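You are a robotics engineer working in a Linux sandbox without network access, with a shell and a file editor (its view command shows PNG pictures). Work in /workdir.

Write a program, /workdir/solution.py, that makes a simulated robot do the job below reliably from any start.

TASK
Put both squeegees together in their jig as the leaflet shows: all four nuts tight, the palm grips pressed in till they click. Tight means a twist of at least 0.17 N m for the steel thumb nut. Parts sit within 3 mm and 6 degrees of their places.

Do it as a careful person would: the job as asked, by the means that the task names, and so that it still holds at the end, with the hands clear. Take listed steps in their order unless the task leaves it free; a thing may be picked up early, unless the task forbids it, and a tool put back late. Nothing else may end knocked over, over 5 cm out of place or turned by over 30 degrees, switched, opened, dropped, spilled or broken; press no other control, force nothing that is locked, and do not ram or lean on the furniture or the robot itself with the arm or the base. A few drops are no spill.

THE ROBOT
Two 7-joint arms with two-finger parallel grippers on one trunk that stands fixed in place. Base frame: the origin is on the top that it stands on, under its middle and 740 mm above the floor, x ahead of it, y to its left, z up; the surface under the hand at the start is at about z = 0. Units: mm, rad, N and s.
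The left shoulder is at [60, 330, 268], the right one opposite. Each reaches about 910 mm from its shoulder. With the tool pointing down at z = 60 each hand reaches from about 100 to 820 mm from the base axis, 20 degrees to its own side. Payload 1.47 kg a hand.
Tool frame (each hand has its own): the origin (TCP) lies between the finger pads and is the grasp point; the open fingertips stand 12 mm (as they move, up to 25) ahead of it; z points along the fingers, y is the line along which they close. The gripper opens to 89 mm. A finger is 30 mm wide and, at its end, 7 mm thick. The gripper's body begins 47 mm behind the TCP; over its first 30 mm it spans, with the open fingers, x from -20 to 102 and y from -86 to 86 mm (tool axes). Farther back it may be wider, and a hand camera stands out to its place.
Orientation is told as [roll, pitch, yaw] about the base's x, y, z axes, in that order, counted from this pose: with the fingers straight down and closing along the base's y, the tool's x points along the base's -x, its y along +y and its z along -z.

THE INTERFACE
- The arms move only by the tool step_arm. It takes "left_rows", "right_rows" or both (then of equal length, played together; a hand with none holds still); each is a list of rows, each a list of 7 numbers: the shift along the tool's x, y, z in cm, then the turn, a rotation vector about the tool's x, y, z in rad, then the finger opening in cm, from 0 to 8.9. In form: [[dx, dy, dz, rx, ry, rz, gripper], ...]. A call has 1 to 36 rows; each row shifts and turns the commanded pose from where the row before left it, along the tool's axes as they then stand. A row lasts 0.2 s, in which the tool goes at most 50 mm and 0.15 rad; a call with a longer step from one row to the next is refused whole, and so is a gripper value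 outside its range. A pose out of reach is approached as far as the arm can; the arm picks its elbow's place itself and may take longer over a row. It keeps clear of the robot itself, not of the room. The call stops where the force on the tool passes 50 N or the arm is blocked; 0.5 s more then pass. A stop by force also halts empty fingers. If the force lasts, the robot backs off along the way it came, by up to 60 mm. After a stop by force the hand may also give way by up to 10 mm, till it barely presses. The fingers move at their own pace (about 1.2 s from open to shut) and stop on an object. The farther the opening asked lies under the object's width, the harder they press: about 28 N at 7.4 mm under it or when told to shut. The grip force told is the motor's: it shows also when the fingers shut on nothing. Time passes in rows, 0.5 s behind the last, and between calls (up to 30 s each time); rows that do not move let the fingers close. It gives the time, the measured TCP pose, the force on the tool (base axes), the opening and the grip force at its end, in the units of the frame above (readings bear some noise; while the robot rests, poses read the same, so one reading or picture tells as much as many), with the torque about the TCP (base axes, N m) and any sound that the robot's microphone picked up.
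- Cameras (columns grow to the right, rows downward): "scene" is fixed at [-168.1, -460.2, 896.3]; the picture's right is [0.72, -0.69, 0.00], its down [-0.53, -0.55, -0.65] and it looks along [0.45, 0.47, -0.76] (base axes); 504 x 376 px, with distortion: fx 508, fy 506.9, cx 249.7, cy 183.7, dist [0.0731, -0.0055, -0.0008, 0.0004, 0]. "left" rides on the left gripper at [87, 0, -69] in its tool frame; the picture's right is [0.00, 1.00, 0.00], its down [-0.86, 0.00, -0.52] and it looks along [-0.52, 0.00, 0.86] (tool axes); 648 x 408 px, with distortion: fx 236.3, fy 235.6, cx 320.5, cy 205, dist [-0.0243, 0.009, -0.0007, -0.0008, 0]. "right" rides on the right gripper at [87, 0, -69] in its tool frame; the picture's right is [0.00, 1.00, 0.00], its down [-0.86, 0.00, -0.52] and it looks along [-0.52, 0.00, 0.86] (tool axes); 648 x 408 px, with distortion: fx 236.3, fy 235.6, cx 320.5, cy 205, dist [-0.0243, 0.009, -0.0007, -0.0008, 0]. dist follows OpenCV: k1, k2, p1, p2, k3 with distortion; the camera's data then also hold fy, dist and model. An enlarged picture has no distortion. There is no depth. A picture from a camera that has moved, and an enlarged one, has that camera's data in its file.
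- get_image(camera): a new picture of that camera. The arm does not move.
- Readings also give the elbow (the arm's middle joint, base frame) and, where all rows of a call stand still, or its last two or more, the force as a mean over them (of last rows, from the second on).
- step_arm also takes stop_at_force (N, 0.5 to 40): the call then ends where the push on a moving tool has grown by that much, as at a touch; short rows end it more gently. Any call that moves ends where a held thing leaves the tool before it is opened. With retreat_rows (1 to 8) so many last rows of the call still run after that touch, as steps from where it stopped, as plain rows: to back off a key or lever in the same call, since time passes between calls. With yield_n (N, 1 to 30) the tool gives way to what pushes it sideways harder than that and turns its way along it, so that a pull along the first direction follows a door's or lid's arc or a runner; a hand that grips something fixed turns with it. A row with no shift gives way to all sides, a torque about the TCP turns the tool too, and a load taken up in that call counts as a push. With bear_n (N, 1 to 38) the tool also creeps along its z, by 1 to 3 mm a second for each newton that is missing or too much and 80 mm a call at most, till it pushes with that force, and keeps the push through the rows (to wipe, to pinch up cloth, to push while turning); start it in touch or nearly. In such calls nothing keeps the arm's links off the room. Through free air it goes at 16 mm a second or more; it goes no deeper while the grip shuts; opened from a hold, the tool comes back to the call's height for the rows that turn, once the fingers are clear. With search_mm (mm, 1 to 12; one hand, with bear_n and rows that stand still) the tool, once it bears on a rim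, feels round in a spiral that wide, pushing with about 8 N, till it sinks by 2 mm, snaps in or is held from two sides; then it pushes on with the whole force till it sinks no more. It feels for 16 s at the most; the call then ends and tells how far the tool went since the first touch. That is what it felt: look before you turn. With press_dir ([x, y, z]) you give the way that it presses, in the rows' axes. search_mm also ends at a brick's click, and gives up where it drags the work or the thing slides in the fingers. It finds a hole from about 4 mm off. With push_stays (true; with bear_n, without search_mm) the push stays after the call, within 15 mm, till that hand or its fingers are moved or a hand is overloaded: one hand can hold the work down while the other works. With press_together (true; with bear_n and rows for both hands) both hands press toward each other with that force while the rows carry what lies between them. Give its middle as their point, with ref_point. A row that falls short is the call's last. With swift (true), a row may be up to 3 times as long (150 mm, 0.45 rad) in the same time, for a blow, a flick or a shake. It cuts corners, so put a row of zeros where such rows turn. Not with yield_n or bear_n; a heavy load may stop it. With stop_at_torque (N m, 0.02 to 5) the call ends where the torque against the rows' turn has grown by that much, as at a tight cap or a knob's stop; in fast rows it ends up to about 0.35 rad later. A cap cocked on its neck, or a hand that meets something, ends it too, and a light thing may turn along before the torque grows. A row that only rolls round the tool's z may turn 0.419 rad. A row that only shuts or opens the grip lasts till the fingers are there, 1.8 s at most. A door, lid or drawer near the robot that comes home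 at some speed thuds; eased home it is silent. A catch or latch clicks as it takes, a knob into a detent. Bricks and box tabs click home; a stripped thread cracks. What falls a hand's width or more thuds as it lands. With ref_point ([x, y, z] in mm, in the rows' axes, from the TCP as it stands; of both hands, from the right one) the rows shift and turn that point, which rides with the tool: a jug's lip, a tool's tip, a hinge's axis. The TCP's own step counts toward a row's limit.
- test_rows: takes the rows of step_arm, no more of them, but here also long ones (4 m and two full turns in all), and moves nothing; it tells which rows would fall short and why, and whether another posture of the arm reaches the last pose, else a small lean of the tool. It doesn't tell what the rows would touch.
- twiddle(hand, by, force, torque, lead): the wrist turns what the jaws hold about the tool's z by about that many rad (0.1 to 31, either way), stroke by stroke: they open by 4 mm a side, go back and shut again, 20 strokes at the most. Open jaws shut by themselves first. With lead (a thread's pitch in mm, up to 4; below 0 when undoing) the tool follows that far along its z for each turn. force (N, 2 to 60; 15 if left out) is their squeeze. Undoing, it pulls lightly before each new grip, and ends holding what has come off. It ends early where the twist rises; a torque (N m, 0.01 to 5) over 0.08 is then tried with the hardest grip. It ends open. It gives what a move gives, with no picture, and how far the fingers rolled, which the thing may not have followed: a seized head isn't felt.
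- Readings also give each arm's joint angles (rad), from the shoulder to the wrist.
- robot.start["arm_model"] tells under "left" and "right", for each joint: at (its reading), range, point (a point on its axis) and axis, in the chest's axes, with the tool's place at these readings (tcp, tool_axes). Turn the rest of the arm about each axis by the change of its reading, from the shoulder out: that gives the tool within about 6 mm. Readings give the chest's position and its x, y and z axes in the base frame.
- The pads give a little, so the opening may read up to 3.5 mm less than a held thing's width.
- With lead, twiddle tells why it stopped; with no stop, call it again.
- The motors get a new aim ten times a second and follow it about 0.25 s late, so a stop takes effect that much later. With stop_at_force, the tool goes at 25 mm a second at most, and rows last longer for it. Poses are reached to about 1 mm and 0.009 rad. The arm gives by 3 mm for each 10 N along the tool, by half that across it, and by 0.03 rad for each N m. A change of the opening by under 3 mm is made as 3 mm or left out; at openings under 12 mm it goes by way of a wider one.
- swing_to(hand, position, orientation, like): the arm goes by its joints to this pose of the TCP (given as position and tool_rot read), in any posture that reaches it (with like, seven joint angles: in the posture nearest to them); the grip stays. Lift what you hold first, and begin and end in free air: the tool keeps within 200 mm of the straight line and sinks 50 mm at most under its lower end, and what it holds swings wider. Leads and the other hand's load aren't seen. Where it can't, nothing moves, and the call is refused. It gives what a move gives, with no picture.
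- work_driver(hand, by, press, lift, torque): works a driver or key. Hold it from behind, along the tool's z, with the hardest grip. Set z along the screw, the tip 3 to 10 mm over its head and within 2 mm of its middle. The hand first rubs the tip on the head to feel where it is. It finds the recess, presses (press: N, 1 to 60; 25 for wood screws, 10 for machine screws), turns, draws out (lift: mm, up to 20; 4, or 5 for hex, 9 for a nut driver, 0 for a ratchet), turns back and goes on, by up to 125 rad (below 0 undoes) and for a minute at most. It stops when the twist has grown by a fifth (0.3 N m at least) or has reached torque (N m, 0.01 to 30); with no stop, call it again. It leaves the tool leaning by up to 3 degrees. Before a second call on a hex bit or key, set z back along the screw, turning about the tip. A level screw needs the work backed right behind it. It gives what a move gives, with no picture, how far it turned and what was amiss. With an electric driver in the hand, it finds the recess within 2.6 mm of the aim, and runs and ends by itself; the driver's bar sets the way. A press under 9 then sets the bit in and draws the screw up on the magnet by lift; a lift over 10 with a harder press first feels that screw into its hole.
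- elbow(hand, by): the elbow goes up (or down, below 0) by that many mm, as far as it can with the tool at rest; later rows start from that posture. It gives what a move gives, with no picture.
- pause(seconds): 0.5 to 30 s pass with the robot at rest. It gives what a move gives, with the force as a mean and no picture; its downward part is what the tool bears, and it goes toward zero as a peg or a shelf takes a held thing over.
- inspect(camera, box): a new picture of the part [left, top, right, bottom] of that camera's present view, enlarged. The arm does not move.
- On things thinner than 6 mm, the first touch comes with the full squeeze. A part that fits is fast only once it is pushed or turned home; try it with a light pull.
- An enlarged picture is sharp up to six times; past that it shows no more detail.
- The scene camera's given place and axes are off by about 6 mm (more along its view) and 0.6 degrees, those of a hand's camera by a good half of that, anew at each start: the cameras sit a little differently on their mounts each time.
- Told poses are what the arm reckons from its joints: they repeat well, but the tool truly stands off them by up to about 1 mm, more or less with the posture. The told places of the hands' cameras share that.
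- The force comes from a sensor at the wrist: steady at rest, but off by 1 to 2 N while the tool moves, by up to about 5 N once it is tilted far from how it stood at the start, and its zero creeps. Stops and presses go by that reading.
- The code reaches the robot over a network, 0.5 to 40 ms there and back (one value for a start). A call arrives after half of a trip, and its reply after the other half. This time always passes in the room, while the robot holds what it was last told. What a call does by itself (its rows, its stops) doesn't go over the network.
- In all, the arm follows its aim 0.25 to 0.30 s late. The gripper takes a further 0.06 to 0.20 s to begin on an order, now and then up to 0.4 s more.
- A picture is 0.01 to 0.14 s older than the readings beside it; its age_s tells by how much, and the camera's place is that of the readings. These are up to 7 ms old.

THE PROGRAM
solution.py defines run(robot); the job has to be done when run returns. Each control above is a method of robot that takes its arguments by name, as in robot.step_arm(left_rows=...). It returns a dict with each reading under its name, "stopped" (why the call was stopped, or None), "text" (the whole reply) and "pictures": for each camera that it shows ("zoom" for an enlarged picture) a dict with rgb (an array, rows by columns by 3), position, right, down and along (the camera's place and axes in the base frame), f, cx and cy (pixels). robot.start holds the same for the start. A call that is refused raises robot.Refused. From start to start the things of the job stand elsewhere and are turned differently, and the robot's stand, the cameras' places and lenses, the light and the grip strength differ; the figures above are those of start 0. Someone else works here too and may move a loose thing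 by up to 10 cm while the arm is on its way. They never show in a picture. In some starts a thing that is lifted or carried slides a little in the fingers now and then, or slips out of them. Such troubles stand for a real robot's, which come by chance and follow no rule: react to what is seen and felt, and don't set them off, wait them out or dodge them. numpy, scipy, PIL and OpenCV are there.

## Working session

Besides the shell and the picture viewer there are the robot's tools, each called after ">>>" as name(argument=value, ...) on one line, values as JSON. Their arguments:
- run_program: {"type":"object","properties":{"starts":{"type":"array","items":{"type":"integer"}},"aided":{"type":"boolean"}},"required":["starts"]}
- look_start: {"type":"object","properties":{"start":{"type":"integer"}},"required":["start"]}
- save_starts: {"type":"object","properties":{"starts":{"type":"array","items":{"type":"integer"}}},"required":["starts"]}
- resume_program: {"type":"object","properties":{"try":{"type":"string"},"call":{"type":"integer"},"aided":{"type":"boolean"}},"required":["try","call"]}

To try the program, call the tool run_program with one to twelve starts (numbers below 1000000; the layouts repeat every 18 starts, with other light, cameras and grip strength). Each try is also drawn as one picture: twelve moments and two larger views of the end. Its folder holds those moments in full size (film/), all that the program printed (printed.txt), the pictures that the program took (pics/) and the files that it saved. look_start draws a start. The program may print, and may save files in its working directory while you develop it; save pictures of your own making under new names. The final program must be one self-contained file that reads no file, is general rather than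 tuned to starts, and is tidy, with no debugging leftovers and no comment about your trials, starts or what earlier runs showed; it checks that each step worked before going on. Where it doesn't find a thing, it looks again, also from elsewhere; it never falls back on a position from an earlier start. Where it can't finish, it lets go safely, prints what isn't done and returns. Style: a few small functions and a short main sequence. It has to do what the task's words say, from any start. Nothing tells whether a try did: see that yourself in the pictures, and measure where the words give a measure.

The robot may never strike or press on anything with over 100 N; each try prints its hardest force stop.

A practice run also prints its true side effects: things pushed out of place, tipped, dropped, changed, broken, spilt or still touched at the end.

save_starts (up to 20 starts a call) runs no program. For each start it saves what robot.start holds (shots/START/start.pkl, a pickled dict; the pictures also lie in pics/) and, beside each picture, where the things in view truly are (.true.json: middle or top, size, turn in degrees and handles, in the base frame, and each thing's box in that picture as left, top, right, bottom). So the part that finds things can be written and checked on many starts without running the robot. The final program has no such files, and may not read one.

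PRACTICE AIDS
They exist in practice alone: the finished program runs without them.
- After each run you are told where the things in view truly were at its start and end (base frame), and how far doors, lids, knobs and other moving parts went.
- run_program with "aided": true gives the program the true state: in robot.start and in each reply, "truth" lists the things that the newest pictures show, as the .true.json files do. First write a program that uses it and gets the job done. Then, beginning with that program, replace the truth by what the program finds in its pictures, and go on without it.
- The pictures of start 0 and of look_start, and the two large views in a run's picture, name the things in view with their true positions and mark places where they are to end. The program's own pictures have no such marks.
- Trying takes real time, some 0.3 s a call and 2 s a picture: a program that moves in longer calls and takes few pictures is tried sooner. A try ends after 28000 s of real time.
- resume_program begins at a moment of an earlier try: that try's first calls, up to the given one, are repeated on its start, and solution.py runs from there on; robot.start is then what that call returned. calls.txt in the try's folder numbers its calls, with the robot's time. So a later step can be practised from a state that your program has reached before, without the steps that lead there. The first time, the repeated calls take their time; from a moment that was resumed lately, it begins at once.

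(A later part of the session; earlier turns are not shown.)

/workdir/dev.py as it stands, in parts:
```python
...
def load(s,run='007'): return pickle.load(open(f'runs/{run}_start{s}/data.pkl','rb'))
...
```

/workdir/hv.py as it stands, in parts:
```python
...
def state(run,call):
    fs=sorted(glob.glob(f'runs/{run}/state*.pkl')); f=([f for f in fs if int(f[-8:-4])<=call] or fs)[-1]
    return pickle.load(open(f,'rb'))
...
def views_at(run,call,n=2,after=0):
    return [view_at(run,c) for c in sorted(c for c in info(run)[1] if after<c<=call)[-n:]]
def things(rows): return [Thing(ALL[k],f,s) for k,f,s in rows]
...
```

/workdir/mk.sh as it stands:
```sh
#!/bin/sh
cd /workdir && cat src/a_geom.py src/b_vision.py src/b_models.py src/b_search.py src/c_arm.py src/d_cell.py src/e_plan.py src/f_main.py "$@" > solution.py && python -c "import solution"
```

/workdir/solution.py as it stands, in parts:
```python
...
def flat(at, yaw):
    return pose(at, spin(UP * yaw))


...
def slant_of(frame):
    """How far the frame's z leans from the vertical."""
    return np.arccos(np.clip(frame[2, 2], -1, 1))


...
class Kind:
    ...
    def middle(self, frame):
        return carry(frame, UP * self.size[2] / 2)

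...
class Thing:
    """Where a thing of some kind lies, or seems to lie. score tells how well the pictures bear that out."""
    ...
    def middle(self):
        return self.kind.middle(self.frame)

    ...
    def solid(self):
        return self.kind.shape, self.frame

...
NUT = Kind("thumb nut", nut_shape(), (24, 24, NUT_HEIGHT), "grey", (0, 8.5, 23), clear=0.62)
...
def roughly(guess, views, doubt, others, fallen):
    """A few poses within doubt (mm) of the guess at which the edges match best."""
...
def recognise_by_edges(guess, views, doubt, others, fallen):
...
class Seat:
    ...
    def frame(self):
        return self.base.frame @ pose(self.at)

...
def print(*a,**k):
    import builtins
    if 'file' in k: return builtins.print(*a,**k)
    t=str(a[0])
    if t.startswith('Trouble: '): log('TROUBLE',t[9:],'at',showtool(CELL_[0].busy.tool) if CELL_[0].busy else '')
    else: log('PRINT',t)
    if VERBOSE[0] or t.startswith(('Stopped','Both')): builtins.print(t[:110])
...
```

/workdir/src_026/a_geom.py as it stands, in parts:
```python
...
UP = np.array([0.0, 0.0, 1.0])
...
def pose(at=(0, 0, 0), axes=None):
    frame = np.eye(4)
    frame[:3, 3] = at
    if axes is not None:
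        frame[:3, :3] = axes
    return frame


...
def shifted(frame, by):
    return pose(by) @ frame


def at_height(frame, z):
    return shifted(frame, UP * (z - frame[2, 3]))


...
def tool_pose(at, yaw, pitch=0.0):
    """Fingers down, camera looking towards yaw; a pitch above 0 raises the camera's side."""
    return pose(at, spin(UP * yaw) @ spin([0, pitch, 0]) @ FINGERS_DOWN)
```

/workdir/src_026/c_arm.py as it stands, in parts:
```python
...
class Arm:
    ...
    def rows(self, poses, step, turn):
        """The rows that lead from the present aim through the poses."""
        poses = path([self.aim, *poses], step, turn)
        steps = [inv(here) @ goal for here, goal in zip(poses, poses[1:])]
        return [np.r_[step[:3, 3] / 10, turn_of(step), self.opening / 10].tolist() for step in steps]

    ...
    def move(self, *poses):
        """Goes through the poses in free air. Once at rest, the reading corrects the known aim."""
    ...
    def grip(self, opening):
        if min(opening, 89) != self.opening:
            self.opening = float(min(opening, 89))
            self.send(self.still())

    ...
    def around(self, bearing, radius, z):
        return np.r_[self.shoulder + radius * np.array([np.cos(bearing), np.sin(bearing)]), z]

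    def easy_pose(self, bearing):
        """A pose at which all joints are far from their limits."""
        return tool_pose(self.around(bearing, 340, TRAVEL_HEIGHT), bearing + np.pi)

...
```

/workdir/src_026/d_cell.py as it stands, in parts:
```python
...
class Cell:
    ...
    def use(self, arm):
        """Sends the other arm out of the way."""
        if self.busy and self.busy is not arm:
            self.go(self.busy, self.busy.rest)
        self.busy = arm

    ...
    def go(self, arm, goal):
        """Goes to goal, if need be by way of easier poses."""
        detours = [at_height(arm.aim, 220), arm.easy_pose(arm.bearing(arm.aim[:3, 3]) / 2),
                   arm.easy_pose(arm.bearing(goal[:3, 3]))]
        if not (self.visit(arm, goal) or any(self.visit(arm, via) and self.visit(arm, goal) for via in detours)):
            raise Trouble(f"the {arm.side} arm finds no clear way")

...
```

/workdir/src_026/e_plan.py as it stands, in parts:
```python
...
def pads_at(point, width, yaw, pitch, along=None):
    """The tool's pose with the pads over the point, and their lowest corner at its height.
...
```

View /workdir/v/m1.png

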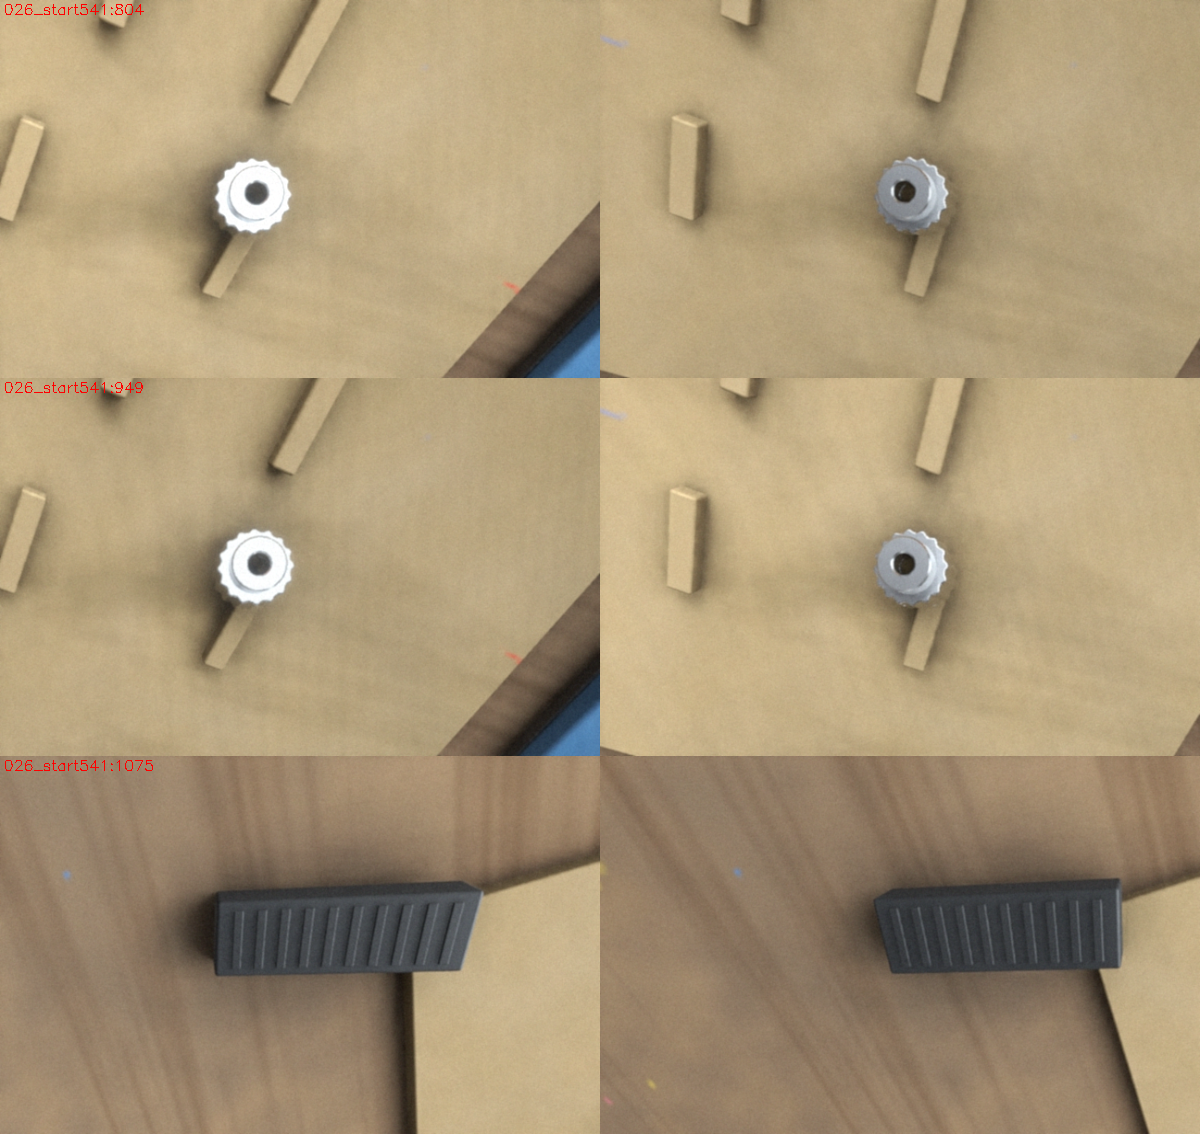

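```bash
cd /workdir && cat dev.py | head -40; cat > n1.py <<'E'
import os; os.environ['OMP_NUM_THREADS']='1'
from hv import *
import solution as S
def tell(t): return f"{t.middle().round(1)} slant {np.degrees(slant_of(t.frame)):.0f} az {np.degrees(np.arctan2(t.frame[1,2],t.frame[0,2])):.0f} sc {t.score:.2f}"
for run,c,at,sc,fallen in [('026_start541',804,[338,442,16],0.91,False),('026_start541',949,[336,442,16],0.97,False),('026_start541',1036,[338,442,16],0.93,True),('026_start541',1075,[156,634,16],0.58,True),('026_start541',1106,[154,637,16],0.52,True)]:
    vs=views_at(run,c); others=[t.solid() for t in things(state(run,c)['assembly'])]
    g=Thing(NUT,flat(np.array(at)-[0,0,9],0),sc)
    print(c)
    for r in roughly(g,vs,22,others,fallen): print('   rough',tell(r))
    f=recognise_by_edges(g,vs,22,others,fallen)
    for r in f: print('   fine',tell(r))
E
python n1.py
```

```text
import pickle,glob
for f in ('a_geom','b_vision','b_models','b_search','c_arm','d_cell','e_plan','f_main'): exec(open(f'/workdir/src/{f}.py').read())
np.set_printoptions(precision=2,suppress=True,linewidth=170)
def mkview(e,err=np.eye(4)):
    tool=camera_frame(e['pic'])@inv(e['mount'])
    return View(e['pic'],e['tool']@e['mount']@err,[(finger_shape(e['width']),tool)])
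def overlay(view,items,scale=1):
    im=cv2.resize(view.rgb[:,:,::-1].copy(),None,fx=scale,fy=scale,interpolation=cv2.INTER_CUBIC)
    for shape,frame in items:
        p,t,w=shape.seen_from(carry(inv(frame),view.camera[:3,3])); p=carry(frame,p); ok=view.shows(p)
        for u,v in (view.project(p[ok])+0.5)*scale-0.5: cv2.circle(im,(int(u*16),int(v*16)),12,(0,0,255),-1,cv2.LINE_AA,4)
    return im
def montage(ims,cols,name='v/m1.png'):
    H=max(i.shape[0] for i in ims); W=max(i.shape[1] for i in ims); M=np.zeros(((len(ims)+cols-1)//cols*H,cols*W,3),np.uint8)
    for k,i in enumerate(ims): M[k//cols*H:k//cols*H+i.shape[0],k%cols*W:k%cols*W+i.shape[1]]=i
    cv2.imwrite(name,M)
def true_frame(t):
    return flat([*t['centre'][:2],t['foot_top_z'][0]],np.radians(t['yaw']))
def show(T):
    l,y=lean_and_yaw(T[:3,:3]); return f"{T[:3,3]} yaw {np.degrees(y):.2f} lean {np.degrees(l[:2])}"
def calibrate_dev(shape,frame,views,verbose=False):
    err=np.eye(4)
    own=[fit(shape,frame,[v],reach=12,play=(6,0.01))[0] for v in views]
    from scipy.optimize import least_squares
    corners=np.array(list(itertools.product(*shape.boxes[0].T)))
    def res(x):
        E=pose(x[:3],spin(x[3:6])); T=nudged(frame,np.r_[x[6:8],0,0,0,x[8]])
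        return np.r_[np.concatenate([(carry(v.told@E@inv(v.camera)@o,corners)-carry(T,corners)).ravel() for v,o in zip(views,own)]),x[3:6]*200]
    x=least_squares(res,np.zeros(9),loss='soft_l1',x_scale=[1,1,1,.01,.01,.01,1,1,.01]).x
    err=pose(x[:3],spin(x[3:6])); frame=nudged(frame,np.r_[x[6:8],0,0,0,x[8]])
    if verbose: print('  coarse',x[:3],np.degrees(x[3:6]))
    for width in (2,1.5,1,0.7,0.5,0.4,0.3,0.3):
        for v in views: v.camera=v.told@err
        points,slopes,weights,strength,owner=gather(shape,frame,views,2*width+1,())
        offset,clear=crests(strength,2*width+1,width)
        cams=np.array([v.camera for v in views])[owner]; across=slopes[:,:3]
        Jc=-np.hstack([np.einsum('ni,nij->nj',a,cams[:,:3,:3]) for a in(across,np.cross(points-cams[:,:3,3],across))])
        J=np.hstack([Jc,slopes]); trust=weights*clear/(1+(offset/width)**2)**2
        K=np.diag(np.array([4,4,4,.005,.005,.005,30,30,0.003,.00002,.00002,1])**-2.)*4
        step=np.linalg.solve((J.T*trust)@J+K,J.T@(trust*offset)-K@np.r_[err[:3,3],turn_of(err),np.zeros(6)])
804
   rough [339.2 444.   19.8] slant 0 az 0 sc 0.27
   rough [340.  444.8  22.2] slant 180 az 0 sc 0.27
   rough [339.2 443.2  26. ] slant 90 az 165 sc 0.19
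   rough [337.  441.   24.8] slant 63 az -105 sc 0.18
   fine [339.1 444.2  20.1] slant 0 az 0 sc 0.59
   fine [339.6 444.3  21.1] slant 180 az 176 sc 0.58
   fine [338.8 443.2  25.2] slant 90 az 164 sc 0.44
   fine [337.  441.2  24.8] slant 63 az -107 sc 0.45
949
   rough [340.2 444.8  22.2] slant 180 az 0 sc 0.28
   rough [339.5 444.8  21. ] slant 0 az 0 sc 0.25
   rough [339.5 443.2  24.8] slant 90 az 165 sc 0.20
   rough [339.5 443.2  23.5] slant 90 az -15 sc 0.17
   fine [340.  444.6  21.6] slant 180 az -129 sc 0.59
   fine [339.3 444.7  20.8] slant 0 az 0 sc 0.57
   fine [339.  443.2  23.8] slant 90 az 165 sc 0.46
   fine [338.9 443.1  23. ] slant 90 az -15 sc 0.42
1036
   rough [339.2 444.   20.5] slant 0 az 0 sc 0.25
   rough [339.2 444.8  20.5] slant 180 az 0 sc 0.23
   rough [339.2 442.5  23. ] slant 90 az 165 sc 0.18
   rough [341.5 447.8  27.2] slant 0 az 0 sc 0.18
   fine [339.2 444.2  20.1] slant 0 az 0 sc 0.57
   fine [339.5 444.3  20.4] slant 180 az -174 sc 0.53
   fine [338.7 442.5  22.6] slant 90 az 164 sc 0.44
   fine [341.  447.5  27.9] slant 0 az 0 sc 0.44
1075
   rough [176.  640.5  51.5] slant 63 az -105 sc 0.39
   rough [172.2 633.   28.5] slant 63 az -105 sc 0.29
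   rough [172.2 634.5  26. ] slant 90 az -15 sc 0.22
   rough [171.5 636.   29.8] slant 90 az 165 sc 0.20
   fine [175.9 640.4  50.9] slant 63 az -105 sc 0.67
   fine [172.5 632.3  27.8] slant 63 az -106 sc 0.67
   fine [172.  634.7  25.7] slant 90 az -17 sc 0.46
   fine [172.2 635.9  29.6] slant 90 az 165 sc 0.45
1106
   rough [174.  641.2  50.2] slant 63 az -105 sc 0.41
   rough [171.8 633.8  28.5] slant 63 az -105 sc 0.30
   rough [171.8 635.2  27.3] slant 90 az -15 sc 0.22
   rough [160.5 632.2   9.2] slant 90 az 165 sc 0.19
   fine [174.6 640.6  49.3] slant 63 az -106 sc 0.75
   fine [172.2 632.7  27.9] slant 63 az -106 sc 0.67
   fine [172.  635.2  26.6] slant 90 az -16 sc 0.41
   fine [160.5 631.4   9.1] slant 90 az 165 sc 0.33
```

```bash
cd /workdir && cat > r1.py <<'E'
import glob,json,numpy as np,pickle
seen={}
for d in sorted(glob.glob('shots/*'),key=lambda d:int(d.split('/')[-1])):
    s=int(d.split('/')[-1])
    for f in glob.glob(d+'/pics/*.true.json'):
        T=json.load(open(f)); T=T['things'] if isinstance(T,dict) and 'things' in T else T
        for t in T:
            if 'nut' in t['name'] or 'grip' in t['name']:
                c=np.array(t.get('centre',t.get('middle')))
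                for sg in(1,-1):
                    v=c[:2]-[60,330*sg]
                    if np.linalg.norm(v)<175: seen[(s%18,t['name'][-4:],tuple(np.round(c[:2]/15)))]=(s%18,t['name'][-4:],'LR'[sg<0],round(np.linalg.norm(v)),round(np.degrees(np.arctan2(v[1]*sg,v[0]))),round(c[2]))
for v in sorted(seen.values(),key=lambda v:v[3]): print(v,end='; ')
E
python r1.py; echo; awk '/FIND thumb/{n++} n>=1 && n<4' runs/026_start553/log.txt | cut -c1-250; python - <<'E'
import pickle
s=pickle.load(open('/workdir/runs/026_start553/first.pkl','rb'))
print(s['arm_model']['left'])
E
cat kin.py | head -60
```

```text
(13, ' nut', 'L', 96, 37, 9); (13, ' nut', 'R', 98, 46, 9); (11, ' nut', 'L', 99, -63, 9); (8, ' nut', 'R', 102, 83, 9); (6, ' nut', 'L', 107, -84, 9); (15, ' nut', 'L', 109, 20, 17); (7, ' nut', 'L', 111, 19, 17); (14, ' nut', 'R', 112, 23, 9); (14, ' nut', 'L', 115, -7, 9); (15, ' nut', 'L', 119, -117, 9); (7, ' nut', 'L', 123, -19, 17); (1, ' nut', 'R', 128, -90, 9); (4, ' nut', 'L', 130, -65, 9); (0, ' nut', 'L', 136, -48, 9); (9, ' nut', 'L', 137, -68, 9); (9, ' nut', 'L', 139, 13, 17); (7, 'grip', 'R', 144, -8, 16); (8, 'grip', 'R', 144, -14, 16); (15, 'grip', 'R', 144, -14, 16); (6, ' nut', 'L', 147, 9, 17); (14, ' nut', 'L', 148, -31, 9); (10, ' nut', 'L', 150, -54, 9); (16, ' nut', 'R', 150, -68, 9); (11, ' nut', 'L', 151, -66, 9); (5, ' nut', 'L', 155, -65, 9); (8, ' nut', 'R', 156, 16, 17); (14, 'grip', 'L', 158, -64, 8); (9, 'grip', 'R', 159, -13, 16); (9, ' nut', 'R', 161, 30, 17); (7, ' nut', 'R', 166, 20, 17); (17, 'grip', 'L', 167, -73, 8); (3, ' nut', 'L', 168, -24, 17); (5, ' nut', 'R', 170, 82, 9); (5, ' nut', 'L', 171, -47, 9); (4, ' nut', 'L', 172, 4, 17); 
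[382 552s] FIND thumb nut
[387 558s] examine thumb nut [ 130. -402.   16.] 0.94 right -> [ 127.5 -401.8   -0.2] y-20.8 sc 0.84 
[392 558s]  plan right open 37 cost 3.5+0.3+0.0 from [ 133.8 -404.2   32.5] y159.2 lean[14.2 37.5] to [ 396.7 -401.    46.4] y180.0 lean[ 0.  40.1] ASIDE calls 5
[396 564s]   last look [-0.3 -0.4 -0. ]r[ 0.  0. -0.] sc 0.84
[401 575s] TROUBLE the right arm does not get down far enough at [ 133.8 -403.3   62.8] y159.0 lean[14.3 37.5]
[402 577s] FIND thumb nut
[405 581s]      ~ elbow {'hand': 'right', 'by': 100} [-1.014, -0.527, 0.405, 2.817] [21.9, -230.2, 545.8]
[408 582s] examine thumb nut [ 128. -402.    9.] 1.9 right -> [ 127.9 -401.8    0.1] y-44.4 sc 0.84 
[688 611s]  plan None calls 280
[810 614s] TROUBLE no arm can take the thumb nut to its place at [219.7 599.5 329.4] y179.7 lean[-0.3  0.1]
[810 614s] FIND thumb nut
[817 626s] examine thumb nut [ 128. -402.    9.] 1.9 right -> [ 127.8 -401.6    0.1] y-42.1 sc 0.85 
[1105 661s]  plan None calls 288
[1227 664s] TROUBLE no arm can take the thumb nut to its place at [219.9 599.9 330.1] y179.9
{'at': [1.05976, -0.34959, -0.37577, 2.06019, -0.12549, 1.40813, -2.41711], 'range': [[-3.05433, 3.05433], [-2.02458, 2.05949], [-3.05433, 3.05433], [-0.05236, 3.15905], [-3.05433, 3.05433], [-1.65806, 3.10669], [-3.05433, 3.05433]], 'point': [[60.0, 330.0, 0.0], [60.0, 330.0, 0.0], [10.9, 417.5, 275.3], [50.2, 386.9, 292.0], [318.9, 161.8, 312.9], [318.9, 161.8, 312.9], [375.7, 111.2, 216.0]], 'axis': [[0.0, 0.0, -1.0], [0.8723, 0.489, 0.0], [0.1675, -0.2988, -0.9395], [0.6428, 0.7557, -0.1257], [-0.7385, 0.6549, 0.1605], [0.6632, 0.7485, -0.0022], [0.0004, 0.0027, 1.0]], 'slides': [False, False, False, False, False, False, False], 'tcp': [375.7, 110.8, 66.3], 'tool_axes': [[-1.0, 0.0005, 0.0004], [0.0005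, 1.0, -0.0027], [-0.0004, -0.0027, -1.0]]}
import numpy as np, pickle
from scipy.spatial.transform import Rotation as Rot
from base import down
st=pickle.load(open('shots/0/start.pkl','rb'))
class Arm:
    def __init__(s,h):
        m=st['arm_model'][h]; c=np.array(st['chest position'])
        s.q0=np.array(m['at']); s.lim=np.array(m['range']); s.P=np.array(m['point'])+c; s.A=np.array(m['axis']); s.tcp=np.array(m['tcp'])+c; s.R=np.array(m['tool_axes']).T
    def fk(s,q):
        Rs=Rot.from_rotvec(s.A*(q-s.q0)[:,None]).as_matrix()
        R=np.eye(3); t=np.zeros(3); P=[];A=[]
        for i in range(7):
            P.append(R@s.P[i]+t); A.append(R@s.A[i])
            t=t+R@(s.P[i]-Rs[i]@s.P[i]); R=R@Rs[i]
        return R@s.tcp+t,R@s.R,np.array(P),np.array(A)
    def ik(s,p,Rt,q,margin=0.03):
        q=q.copy()
        for it in range(80):
            x,R,P,A=s.fk(q)
            e=np.r_[p-x,200*Rot.from_matrix(Rt@R.T).as_rotvec()]
            if np.linalg.norm(e)<0.3: return q
            J=np.vstack([np.cross(A,x-P).T,200*A.T])
            d=J.T@np.linalg.solve(J@J.T+100*np.eye(6),e)
            d*=min(1,0.4/np.abs(d).max())
            q=np.clip(q+d,s.lim[:,0]+margin,s.lim[:,1]-margin)
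        return None
if __name__=='__main__':
    np.set_printoptions(precision=2,suppress=True,linewidth=150)
    for h in('left','right'):
        a=Arm(h); x,R,P,A=a.fk(np.zeros(7)); print(h,x,'\n',np.c_[P,A].round(1),'\n',R)
    a=Arm('left'); rng=np.random.default_rng(0)
    for tgt in ([242,372,60],[210,330,30]):
        sols=[]
        for k in range(150):
            q=a.ik(np.array(tgt,float),down(1.57),rng.uniform(a.lim[:,0],a.lim[:,1]))
            if q is not None: sols.append(q)
        sols.sort(key=lambda q:(q[5]))
        print(tgt,len(sols))
        for q in sols[::max(1,len(sols)//14)]: 
            x,R,P,A=a.fk(q); print(q,'elbow',P[3].round(),'wrist',P[4].round())
```

```bash
cd /workdir && cat > t_near.py <<'E'

def run(robot):
    import time
    out=open('near.txt','w')
    cell=Cell(robot)
    for arm in cell.arms: arm.move(at_height(arm.aim,340))
    for arm in cell.arms: cell.go(arm,arm.rest)
    arm=cell.arms[0]; cell.use(arm)
    def test(poses):
        try: t=robot.test_rows(left_rows=arm.rows(poses,1000,1.5))['text']
        except robot.Refused as e: t='REFUSED '+str(e)
        return 'ok' if 'fall short' not in t and 'REFUSED' not in t else t.replace('\n',' ')[:260]
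    for bearing in (0.64,-1.1):
        cell.go(arm,arm.easy_pose(bearing))
        print('bearing',bearing,arm.joints,file=out)
        for r in (96,85):
          at=arm.around(bearing,r,0)
          for pitch,base in ((-0.5,np.pi),(-0.7,np.pi),(0.8,0),(1.0,0)):
            for turn in (0,0.5,-0.5):
                tool=pads_at(at+UP*(8+6*min(pitch,0) if pitch<0 else 4),23,bearing+base+turn,pitch)
                back=tool@pose([0,0,-90])
                mid=[] if pitch<0 else [tool_pose(arm.around(bearing,320,200),bearing+np.pi+(1 if turn>=0 else -1)*1.5)]
                a=test(mid+[shifted(back,UP*30),back,tool]); 
                b=test(mid+[shifted(back,UP*75),shifted(tool,UP*75),shifted(tool,UP*50),shifted(tool,UP*25),tool])
                print(r,pitch,turn,'AXIAL',a,'\n      VERT',b,file=out,flush=True)
E
./mk.sh t_near.py
```

```text
(no output)
```

>>> run_program(starts=[13], aided=true)

```text
start 13: the program ran to its end; ended at 28 s after 110 calls; force stops 0; side effects: none; picture: runs/027_start13/film.png
truly, at the start (base frame, mm): squeegee jig middle [370.0, -20.0, 12.0], turned -90.0 degrees; long squeegee holder middle [541.0, 345.0, 25.0], turned 149.0 degrees; green squeegee rubber middle [389.0, -315.0, 20.0], turned -90.0 degrees; long clamp strip middle [314.0, 275.0, 19.0], turned -90.0 degrees; short squeegee holder middle [538.0, -369.0, 25.0], turned 126.0 degrees; orange squeegee rubber middle [389.0, 275.0, 20.0], turned -90.0 degrees; short clamp strip middle [314.0, -315.0, 19.0], turned -90.0 degrees; steel thumb nut middle [137.0, 387.0, 9.0], turned -105.0 degrees; steel thumb nut middle [271.0, 280.0, 17.0], turned -4.0 degrees; palm grip middle [227.0, 151.0, 16.0], turned -76.0 degrees; steel thumb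 nut middle [250.0, -360.0, 17.0], turned -90.0 degrees; steel thumb nut middle [128.0, -401.0, 9.0], turned -91.0 degrees; palm grip middle [250.0, -245.0, 16.0], turned -90.0 degrees; squeegees parts board middle [380.0, -315.0, 8.0], turned -90.0 degrees; squeegees parts board middle [380.0, 275.0, 8.0], turned -90.0 degrees; leaflet middle [659.0, -29.0, 133.0], turned -90.0 degrees
truly, at the end (base frame, mm): squeegee jig middle [370.0, -20.0, 12.0], turned -90.0 degrees; long squeegee holder middle [541.0, 345.0, 25.0], turned 149.0 degrees; green squeegee rubber middle [389.0, -315.0, 20.0], turned -90.0 degrees; long clamp strip middle [314.0, 275.0, 19.0], turned -90.0 degrees; short squeegee holder middle [538.0, -369.0, 25.0], turned 126.0 degrees; orange squeegee rubber middle [389.0, 275.0, 20.0], turned -90.0 degrees; short clamp strip middle [314.0, -315.0, 19.0], turned -90.0 degrees; steel thumb nut middle [271.0, 280.0, 17.0], turned -4.0 degrees; palm grip middle [227.0, 151.0, 16.0], turned -76.0 degrees; steel thumb nut middle [250.0, -360.0, 17.0], turned -90.0 degrees; steel thumb nut middle [128.0, -401.0, 9.0], turned -91.0 degrees; palm grip middle [250.0, -245.0, 16.0], turned -90.0 degrees; squeegees parts board middle [380.0, 275.0, 8.0], turned -90.0 degrees; squeegees parts board middle [380.0, -315.0, 8.0], turned -90.0 degrees; leaflet middle [659.0, -29.0, 133.0], turned -90.0 degrees
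```

```bash
cd /workdir && sed -e 's/nothing moved\.\? \?//; s/would fall short//; s/the arm would meet/MEET/g' runs/027_start13/near.txt | cut -c1-250 | head -60
```

```text
bearing 0.64 [-0.126, -0.271, -0.532, 2.667, -0.202, 0.721, 0.152]
96 -0.5 0 AXIAL ok 
      VERT ok
96 -0.5 0.5 AXIAL left hand : row 3 (row 3: MEET the robot's body; short by 14.0 mm and 0.0 rad; no clear posture reaches the last pose from here; it does with the tool turned by [0.087, 0.209, -0.122] rad about the base axes) 
      VERT left hand : row 2, 3, 4, 5 (row 2: MEET the robot's body; short by 6.0 mm and 0.0 rad; no clear posture reaches the last pose from here; it does with the tool turned by [0.087, 0.209, -0.122] rad about the base axes)
96 -0.5 -0.5 AXIAL left hand : row 3 (row 3: MEET the robot's body; short by 37.0 mm and 0.0 rad; no clear posture reaches the last pose from here) 
      VERT left hand : row 2, 3, 4, 5 (row 2: MEET the robot's body; short by 14.0 mm and 0.0 rad; no clear posture reaches the last pose from here)
96 -0.7 0 AXIAL ok 
      VERT ok
96 -0.7 0.5 AXIAL left hand : row 3 (row 3: MEET the robot's body; short by 4.0 mm and 0.0 rad; no clear posture reaches the last pose from here; it does with the tool turned by [0.087, 0.175, -0.175] rad about the base axes) 
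      VERT left hand : row 3, 4, 5 (row 3: MEET the robot's body; short by 9.0 mm and 0.0 rad; no clear posture reaches the last pose from here; it does with the tool turned by [0.087, 0.175, -0.175] rad about the base axes)
96 -0.7 -0.5 AXIAL left hand : row 3 (row 3: MEET the robot's body; short by 21.0 mm and 0.0 rad; no clear posture reaches the last pose from here; it does with the tool turned by [-0.401, -0.052, 0.332] rad about the base axes) 
      VERT left hand : row 2, 3, 4, 5 (row 2: MEET the robot's body; short by 4.0 mm and 0.0 rad; no clear posture reaches the last pose from here; it does with the tool turned by [-0.401, -0.052, 0.332] rad about the base axes)
96 0.8 0 AXIAL ok 
      VERT ok
96 0.8 0.5 AXIAL ok 
      VERT left hand : row 4 (row 4: MEET the robot's body; short by 23.0 mm and 0.0 rad; another posture of the arm reaches the last pose)
96 0.8 -0.5 AXIAL left hand : row 6 (row 6: MEET the robot's body; short by 17.0 mm and 0.0 rad; no clear posture reaches the last pose from here; it does with the tool turned by [-0.367, -0.052, 0.384] rad about the base axes) 
      VERT left hand : row 6, 7, 8 (row 6: MEET the robot's body; short by 16.0 mm and 0.0 rad; no clear posture reaches the last pose from here; it does with the tool turned by [-0.367, -0.052, 0.384] rad about the base axes)
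96 1.0 0 AXIAL ok 
      VERT ok
96 1.0 0.5 AXIAL ok 
      VERT ok
96 1.0 -0.5 AXIAL left hand : row 6 (row 6: MEET the robot's body; short by 8.0 mm and 0.0 rad; no clear posture reaches the last pose from here; it does with the tool turned by [-0.14, -0.017, 0.227] rad about the base axes) 
      VERT left hand : row 6, 7, 8 (row 6: MEET the robot's body; short by 12.0 mm and 0.0 rad; no clear posture reaches the last pose from here; it does with the tool turned by [-0.14, -0.017, 0.227] rad about the base axes)
85 -0.5 0 AXIAL left hand : row 3 (row 3: MEET the robot's body; short by 7.0 mm and 0.0 rad; no clear posture reaches the last pose from here; it does with the tool turned by [-0.192, -0.14, 0.122] rad about the base axes) 
      VERT left hand : row 3, 4, 5 (row 3: MEET the robot's body; short by 11.0 mm and 0.0 rad; no clear posture reaches the last pose from here; it does with the tool turned by [-0.192, -0.14, 0.122] rad about the base axes)
85 -0.5 0.5 AXIAL left hand : row 3 (row 3: MEET the robot's body; short by 31.0 mm and 0.0 rad; no clear posture reaches the last pose from here) 
      VERT left hand : row 2, 3, 4, 5 (row 2: MEET the robot's body; short by 25.0 mm and 0.0 rad; no clear posture reaches the last pose from here)
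85 -0.5 -0.5 AXIAL left hand : row 3 (row 3: MEET the robot's body; short by 58.0 mm and 0.0 rad; no clear posture reaches the last pose from here) 
      VERT left hand : row 2, 3, 4, 5 (row 2: MEET the robot's body; short by 34.0 mm and 0.0 rad; no clear posture reaches the last pose from here)
85 -0.7 0 AXIAL ok 
      VERT ok
85 -0.7 0.5 AXIAL left hand : row 3 (row 3: MEET the robot's body; short by 17.0 mm and 0.0 rad; no clear posture reaches the last pose from here; it does with the tool turned by [0.175, 0.367, -0.332] rad about the base axes) 
      VERT left hand : row 2, 3, 4, 5 (row 2: MEET the robot's body; short by 13.0 mm and 0.0 rad; no clear posture reaches the last pose from here; it does with the tool turned by [0.175, 0.367, -0.332] rad about the base axes)
85 -0.7 -0.5 AXIAL left hand : row 3 (row 3: MEET the robot's body; short by 37.0 mm and 0.0 rad; no clear posture reaches the last pose from here) 
      VERT left hand : row 2, 3, 4, 5 (row 2: MEET the robot's body; short by 18.0 mm and 0.0 rad; no clear posture reaches the last pose from here)
85 0.8 0 AXIAL ok 
      VERT ok
85 0.8 0.5 AXIAL left hand : row 5 (row 5: MEET the robot's body; short by 11.0 mm and 0.0 rad; no clear posture reaches the last pose from here; it does with the tool turned by [-0.122, 0.192, -0.14] rad about the base axes) 
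      VERT left hand : row 4, 5, 6, 7 (row 4: MEET the robot's body; short by 21.0 mm and 0.0 rad; no clear posture reaches the last pose from here; it does with the tool turned by [-0.122, 0.192, -0.14] rad about the base axes)
85 0.8 -0.5 AXIAL left hand : row 6 (row 6: MEET the robot's body; short by 30.0 mm and 0.0 rad; no clear posture reaches the last pose from here) 
      VERT left hand : row 5, 6, 7, 8 (row 5: MEET the robot's body; short by 14.0 mm and 0.0 rad; no clear posture reaches the last pose from here)
85 1.0 0 AXIAL ok 
      VERT left hand : row 4, 5 (row 4: MEET the robot's body; short by 41.0 mm and 0.0 rad; another posture of the arm reaches the last pose)
85 1.0 0.5 AXIAL left hand : row 5 (row 5: MEET the robot's body; short by 4.0 mm and 0.0 rad; no clear posture reaches the last pose from here; it does with the tool turned by [-0.122, 0.175, -0.157] rad about the base axes) 
      VERT left hand : row 4, 5, 6, 7 (row 4: MEET the robot's body; short by 51.0 mm and 0.0 rad; no clear posture reaches the last pose from here; it does with the tool turned by [-0.122, 0.175, -0.157] rad about the base axes)
85 1.0 -0.5 AXIAL left hand : row 6 (row 6: MEET the robot's body; short by 20.0 mm and 0.0 rad; no clear posture reaches the last pose from here; it does with the tool turned by [-0.279, -0.035, 0.436] rad about the base axes) 
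      VERT left hand : row 5, 6, 7, 8 (row 5: MEET the robot's body; short by 6.0 mm and 0.0 rad; no clear posture reaches the last pose from here; it does with the tool turned by [-0.279, -0.035, 0.436] rad about the base axes)
bearing -1.1 [0.932, -0.236, 0.175, 2.67, 0.059, 0.705, -0.042]
96 -0.5 0 AXIAL ok 
      VERT ok
96 -0.5 0.5 AXIAL left hand : row 3 (row 3: MEET the robot's body; short by 31.0 mm and 0.0 rad; no clear posture reaches the last pose from here) 
      VERT left hand : row 2, 3, 4, 5 (row 2: MEET the robot's body; short by 4.0 mm and 0.0 rad; no clear posture reaches the last pose from here)
96 -0.5 -0.5 AXIAL ok 
      VERT ok
96 -0.7 0 AXIAL ok 
      VERT ok
96 -0.7 0.5 AXIAL left hand : row 3 (row 3: MEET the robot's body; short by 17.0 mm and 0.0 rad; no clear posture reaches the last pose from here; it does with the tool turned by [0.332, -0.227, -0.332] rad about the base axes) 
      VERT left hand : row 3, 4, 5 (row 3: MEET the robot's body; short by 16.0 mm and 0.0 rad; no clear posture reaches the last pose from here; it does with the tool turned by [0.332, -0.227, -0.332] rad about the base axes)
```

```bash
cd /workdir && for s in 548 555 549; do echo == $s; awk '/FIND palm/{f=1} f' runs/026_start$s/log.txt | grep -E "plan|TROUBLE|examine|short" | cut -c1-220; done; echo; grep -c TROUBLE runs/026_start5*/log.txt | tr '\n' ' '; echo; for s in 544 547 548 549 550 554 555 556 557; do echo == $s; grep -E "TROUBLE|PRINT|-> None|plan None|ASIDE|check False|calls [0-9][0-9]" runs/026_start$s/log.txt | grep -v "no clear way" | cut -c1-200; done
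```

```text
== 548
[930 1808s] examine palm grip [ 200. -296.   17.] 0.91 right -> [ 200.2 -295.4    8. ] y90.1 sc 1.32 
[970 1816s]  plan left open 40 cost 1.1+3.1+0.0 from [ 200.2 -273.4   40.5] y-89.9 to [168.5 -85.7  76.6] y84.0 seat calls 40
[979 1835s] TROUBLE the left arm does not get down far enough at [ 199.6 -273.5   66.2] y-90.2
[1002 1848s] examine palm grip [ 200. -296.   16.] 1.9 right -> [ 200.6 -295.6    8.3] y89.5 sc 1.32 
[1042 1860s]  plan left open 40 cost 4.6+0.2+0.1 from [ 200.7 -274.6   44.5] y89.5 lean[-20.1   0.2] to [173.  -43.   80.2] y84.0 lean[-20.    2.1] seat calls 40
[1076 1907s] examine palm grip [242. 370.  17.] 0.89 left -> [242.1 369.1   8.8] y1.5 sc 1.30 
[1078 1907s]  plan left open 40 cost 3.5+0.2+0.2 from [241.1 369.1  44.9] y-178.5 lean[-0.5 20. ] to [294.  -77.3  80.7] y83.6 lean[19.9 -2.2] seat calls 2
== 555
[817 1666s] examine palm grip [ 200. -296.   17.] 0.91 right -> [ 200.2 -295.3    8. ] y90.0 sc 1.30 
[857 1673s]  plan left open 40 cost 1.1+3.1+0.3 from [ 200.2 -273.3   40.6] y-90.0 to [406.9 -92.   76.9] y89.4 seat calls 40
[863 1688s] TROUBLE the left arm does not get down far enough at [ 200.3 -273.1   60.4] y-90.0
[886 1702s] examine palm grip [ 200. -296.   16.] 1.9 right -> [ 200.8 -295.1    8.1] y89.5 sc 1.26 
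[926 1711s]  plan left open 40 cost 4.6+0.2+0.1 from [ 201.  -274.2   44.3] y89.5 lean[-20.1   0.2] to [285.4 -49.   80.1] y90.1 lean[-20.1  -0. ] seat calls 40
[968 1772s] examine palm grip [158. 106.  17.] 0.9 right -> [157.3 106.    7.2] y74.3 lean[  2.5 -13.6] sc 1.10 
[970 1772s]  plan right open 40 cost 0.0+0.0+0.2 from [149.6 104.6  38.8] y-105.7 lean[  2.5 -13.6] to [407.2 -70.   76.9] y-90.6 seat calls 2
== 549
[720 1621s] examine palm grip [ 216. -294.   17.] 0.88 left -> [ 215.  -295.     8.5] y86.0 sc 1.31 
[722 1621s]  plan left open 40 cost 0.0+1.6+0.1 from [ 215.  -295.    41.1] y86.0 to [285.4 -69.   76.7] y90.2 seat calls 2
[763 1679s] examine palm grip [158. 106.  17.] 0.83 right -> [158.5 106.1   8.4] y161.9 lean[-3.2 -9.7] sc 1.28 
[765 1679s]  plan right open 40 cost 0.0+0.5+0.2 from [153.  107.9  40.4] y-18.1 lean[-3.2 -9.7] to [408.1 -69.2  76.7] y-89.8 seat calls 2

runs/026_start541/log.txt:16 runs/026_start542/log.txt:3 runs/026_start544/log.txt:4 runs/026_start547/log.txt:2 runs/026_start548/log.txt:4 runs/026_start549/log.txt:0 runs/026_start550/log.txt:0 runs/026_start553/log.txt:15 runs/026_start554/log.txt:2 runs/026_start555/log.txt:2 runs/026_start556/log.txt:1 runs/026_start557/log.txt:1 
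== 544
[167 246s] TROUBLE the short holder slipped out of the fingers at [ 544.8 -428.8  108.7] y-174.6
[274 424s] TROUBLE the orange rubber slipped out of the fingers at [389.5 224.9 109.2] y90.0
[335 515s] TROUBLE the long clamp strip slipped out of the fingers at [401.4  73.6 108.1] y89.8 lean[0.1 0.3]
[484 658s]  plan right open 37 cost 1.5+0.7+0.0 from [113.6 211.6  34.7] y-174.5 lean[-1.7 17.1] to [ 387.1 -281.    48.4] y180.0 lean[ 0.  17.2] ASIDE calls 32
[490 670s] TROUBLE the right arm does not get down far enough at [113.2 211.3  50.2] y-174.7 lean[-1.6 17.1]
[570 696s]  plan left open 37 cost 2.5+0.3+0.0 from [115.4 208.9  35. ] y100.5 lean[28.2  5.2] to [390.2 311.   48. ] y180.0 lean[ 0.  28.6] ASIDE calls 42
[859 1806s] PRINT Both squeegees are put together.
== 547
[391 550s]  plan right open 37 cost 2.5+0.3+0.0 from [  35.  -461.    34.3] y82.2 lean[28.4 -3.9] to [ 339.9 -452.1   48. ] y150.0 lean[14.3 24.8] ASIDE calls 2
[502 814s]  plan right open 37 cost 1.5+1.7+0.0 from [175.4 291.1  43.5] y141.9 lean[10.6 13.5] to [ 337.2 -450.5   48.4] y150.0 lean[ 8.6 14.9] ASIDE calls 31
[570 1062s]  plan right open 37 cost 1.5+0.8+0.0 from [ 215.1 -388.6   42.8] y-175.3 lean[-1.4 17.1] to [ 337.2 -450.5   48.4] y150.0 lean[ 8.6 14.9] ASIDE calls 2
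[661 1319s]  plan left open 37 cost 2.5+1.0+0.0 from [166.5 367.4  43.1] y-146.6 lean[-15.8  23.9] to [342.2 311.   48. ] y180.0 lean[ 0.  28.6] ASIDE calls 20
[785 1575s]  plan left open 40 cost 4.6+0.2+0.1 from [ 199.4 -290.5   44.2] y100.6 lean[-19.7  -3.7] to [284.4 -48.4  80.7] y90.3 lean[-20.1  -0.1] seat calls 40
[793 1592s] TROUBLE the left arm does not get down far enough at [ 198.3 -289.7   47.9] y101.0 lean[-19.9  -3.8]
[912 1593s] PRINT Stopped, since no palm grip is to be seen. Not fitted: palm grip, palm grip.
== 548
[133 204s] TROUBLE the long holder slipped out of the fingers at [451.7 224.4 108.5] y-90.2 lean[-0.1 -0.2]
[421 627s]  plan right open 37 cost 3.5+0.2+0.0 from [  71.9 -437.7   32.7] y89.9 lean[40.1 -0.1] to [ 343.8 -454.4   46.4] y150.0 lean[20.1 34.7] ASIDE calls 2
[579 888s]  plan left open 37 cost 2.5+0.9+0.0 from [ 75.9 218.6  33.7] y99.3 lean[28.3  4.6] to [340.2 311.   48. ] y180.0 lean[ 0.  28.6] ASIDE calls 60
[590 906s] TROUBLE the thumb nut slipped out of the fingers at [340.5 310.3 106.6] y179.4 lean[-0.2 28.6]
[596 912s] examine thumb nut [338. 310.  17.] 2.0 left -> None
[608 947s]  plan left open 37 cost 4.8+0.4+0.0 from [324.  256.   41.1] y90.4 lean[20.1  0.1] to [ 330.1 -267.3   41.8] y120.0 lean[-42.2 -24.4] ASIDE calls 2
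[612 956s] TROUBLE the thumb nut is no longer where it was at [323.5 255.8  85.7] y90.6 lean[19.9  0.4]
[618 963s] examine thumb nut [324. 266.  21.] 1.9 left -> None
[630 1003s]  plan left open 37 cost 4.8+3.5+0.0 from [264.1 319.9  38.1] y132.0 lean[14.9 13.4] to [ 330.1 -267.3   41.8] y120.0 lean[-42.2 -24.4] ASIDE calls 2
[825 1506s]  plan right open 37 cost 30.3+0.8+0.0 from [142.2 203.4  30.1] y166.5 lean[2.3 9.5] to [ 343.7 -454.3   43.5] y150.0 lean[4.9 8.4] ASIDE calls 62
[850 1542s]  plan right open 37 cost 5.4+2.5+0.0 from [ 331.2 -447.    36.5] y-31.8 lean[-5.1 -8.3] to [330.6 298.3  40.7] y-120.0 lean[ 51.1 -29.5] ASIDE calls 2
[970 1816s]  plan left open 40 cost 1.1+3.1+0.0 from [ 200.2 -273.4   40.5] y-89.9 to [168.5 -85.7  76.6] y84.0 seat calls 40
[979 1835s] TROUBLE the left arm does not get down far enough at [ 199.6 -273.5   66.2] y-90.2
[1042 1860s]  plan left open 40 cost 4.6+0.2+0.1 from [ 200.7 -274.6   44.5] y89.5 lean[-20.1   0.2] to [173.  -43.   80.2] y84.0 lean[-20.    2.1] seat calls 40
[1112 1954s] PRINT Both squeegees are put together.
== 549
[389 551s]  plan right open 37 cost 2.5+1.1+0.0 from [  67.3 -438.6   34.4] y93.3 lean[28.6  1.6] to [ 341.9 -450.1   48. ] y150.0 lean[14.3 24.8] ASIDE calls 2
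[525 894s]  plan right open 37 cost 1.5+0.6+0.0 from [111.4 202.8  34.7] y-174.8 lean[-1.5 17.1] to [ 339.2 -448.5   48.4] y150.0 lean[ 8.6 14.9] ASIDE calls 37
[595 1142s]  plan right open 37 cost 1.5+0.8+0.0 from [ 199.4 -409.8   42.7] y148.5 lean[ 9.  14.7] to [ 339.2 -448.5   48.4] y150.0 lean[ 8.6 14.9] ASIDE calls 2
[800 1726s] PRINT Both squeegees are put together.
== 550
[635 1536s] PRINT Both squeegees are put together.
== 554
[261 371s] TROUBLE the orange rubber slipped out of the fingers at [389.2 275.5 107.5] y90.1 lean[-0.2 -0.1]
[280 408s] TROUBLE the orange rubber slipped out of the fingers at [358.2 132.5 107.8] y89.6
[469 628s]  plan left open 37 cost 2.5+0.8+0.0 from [176.3 314.8  33.8] y-174.7 lean[-2.6 28.5] to [392.2 361.   48. ] y180.0 lean[ 0.  28.6] ASIDE calls 33
[568 884s]  plan right open 37 cost 2.5+0.9+0.0 from [ 165.  -374.    35.3] y146.1 lean[16.  23.8] to [ 390.2 -399.    48. ] y180.0 lean[ 0.  28.6] ASIDE calls 24
[678 1134s]  plan right open 37 cost 1.5+1.2+0.0 from [184.7 252.2  34.3] y164.3 lean[ 4.6 16.6] to [ 387.1 -399.    48.4] y180.0 lean[ 0.  17.2] ASIDE calls 29
[893 1668s]  plan right open 40 cost 3.5+0.4+0.3 from [129.  188.1  35.8] y-31.4 lean[10.4 17.1] to [457.1 -18.9  80.5] y-89.6 lean[20.1  0.1] seat calls 46
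[926 1714s] PRINT Both squeegees are put together.
== 555
[417 588s]  plan left open 37 cost 2.5+1.0+0.0 from [165.4 367.4  42.4] y-157.5 lean[-11.   26.5] to [340.2 311.   48. ] y180.0 lean[ 0.  28.6] ASIDE calls 22
[497 857s] TROUBLE the thumb nut slipped out of the fingers at [ 199.9 -368.   109. ] y111.4
[560 1097s]  plan right open 37 cost 33.0+0.6+0.0 from [ 144.4 -453.8   31.9] y179.3 lean[ 0.3 29.8] to [ 342.3 -452.3   45.5] y150.0 lean[14.9 25.8] ASIDE calls 8
[585 1131s]  plan right open 37 cost 5.4+2.5+0.0 from [ 335.4 -447.1   37.5] y-31.4 lean[-5.1 -8.3] to [330.6 298.3  40.7] y-120.0 lean[ 51.1 -29.5] ASIDE calls 2
[654 1384s] examine thumb nut [202. -78.  16.] 0.68 left -> None
[732 1412s]  plan left open 37 cost 2.5+0.6+0.0 from [  5.2 221.5  34.5] y75.6 lean[27.8 -7.1] to [340.2 311.   48. ] y180.0 lean[ 0.  28.6] ASIDE calls 53
[857 1673s]  plan left open 40 cost 1.1+3.1+0.3 from [ 200.2 -273.3   40.6] y-90.0 to [406.9 -92.   76.9] y89.4 seat calls 40
[863 1688s] TROUBLE the left arm does not get down far enough at [ 200.3 -273.1   60.4] y-90.0
[926 1711s]  plan left open 40 cost 4.6+0.2+0.1 from [ 201.  -274.2   44.3] y89.5 lean[-20.1   0.2] to [285.4 -49.   80.1] y90.1 lean[-20.1  -0. ] seat calls 40
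[1005 1830s] PRINT Both squeegees are put together.
== 556
[418 532s]  plan left open 37 cost 1.5+0.0+0.0 from [ 70.4 670.7  34.9] y-84.1 lean[-17.1  -1.8] to [389.2 490.5  48.4] y-150.0 lean[-8.6 14.9] ASIDE calls 29
[422 537s] TROUBLE the thumb nut is no longer where it was at [ 69.8 670.3  79.6] y-84.3 lean[-17.1  -1.7]
[435 545s] examine thumb nut [ 70. 672.   9.] 1.9 left -> None
[478 588s]  plan left open 37 cost 1.5+0.0+0.0 from [117.6 583.   34.9] y-116.7 lean[-15.4   7.7] to [389.2 490.5  48.4] y-150.0 lean[-8.6 14.9] ASIDE calls 29
[583 838s]  plan left open 37 cost 2.5+0.0+0.0 from [ 83.7 523.   34.9] y-102.9 lean[-27.9   6.4] to [391.9 492.1  48. ] y-150.0 lean[-14.3  24.8] ASIDE calls 29
[738 1310s]  plan left open 37 cost 1.5+0.5+0.0 from [ 114.7 -190.8   34.5] y152.3 lean[ 8.  15.2] to [389.2 490.5  48.4] y-150.0 lean[-8.6 14.9] ASIDE calls 29
[866 1660s]  plan left open 40 cost 3.5+0.6+0.4 from [244.1 460.3  45. ] y-67.8 lean[-18.6  -7.6] to [334.8 281.7  80.7] y90.2 lean[20.1  0.1] seat calls 20
[903 1717s] PRINT Both squeegees are put together.
== 557
[308 437s] TROUBLE the long clamp strip slipped out of the fingers at [313.3 274.2 108. ] y90.5 lean[-0.1 -0.2]
[402 568s]  plan right open 37 cost 2.5+1.2+0.0 from [ 105.9 -427.5   34.8] y112.4 lean[26.5 10.9] to [ 392.2 -399.    48. ] y180.0 lean[ 0.  28.6] ASIDE calls 2
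[754 1619s]  plan right open 40 cost 1.1+1.3+1.1 from [ 92.1 158.4  33.3] y35.0 to [311.9 -60.2  77.1] y-179.4 seat calls 34
[785 1667s] PRINT Both squeegees are put together.
```

```bash
cd /workdir && cat > t_near.py <<'E'

def run(robot):
    import re
    out=open('near.txt','w')
    cell=Cell(robot)
    for arm in cell.arms: arm.move(at_height(arm.aim,340))
    for arm in cell.arms: cell.go(arm,arm.rest)
    other,arm=cell.arms; cell.use(arm)
    print(other.joints,other.elbow,file=out)
    def test(poses):
        try: t=robot.test_rows(right_rows=arm.rows(poses,1000,1.5))['text']
        except robot.Refused as e: return 'REF'
        if 'fall short' not in t: return 'ok'
        return ('B' if 'body' in t else 'A' if 'other arm' in t else '?')+re.findall(r'short by ([\d.]+)',t)[0]
    def limit(make,lo=60,hi=260):
        why=''
        if test([make(300),make(hi)])!='ok': return 'none'
        while hi-lo>3.2:
            m=(lo+hi)/2; t=test([make(300),make(m)])
            if t=='ok': hi=m
            else: lo=m; why=t[0]
        return f'{hi:.0f}{why}'
    for bearing in (-1.57,-0.8,0):
        for name,yaw in (('front',np.pi),('knuckle',np.pi/2),('camera',0.)):
            yaw=bearing+yaw
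            try: cell.go(arm,tool_pose(other.around(bearing,300,150),yaw))
            except Trouble as e: print(bearing,name,e,file=out); continue
            for opening in ((30,89) if name=='knuckle' else (30,)):
                arm.grip(opening)
                print(bearing,name,opening,[(z,limit(lambda r:tool_pose(other.around(bearing,r,z),yaw))) for z in (33,70,110,200)],file=out,flush=True)
E
./mk.sh t_near.py
```

```text
(no output)
```

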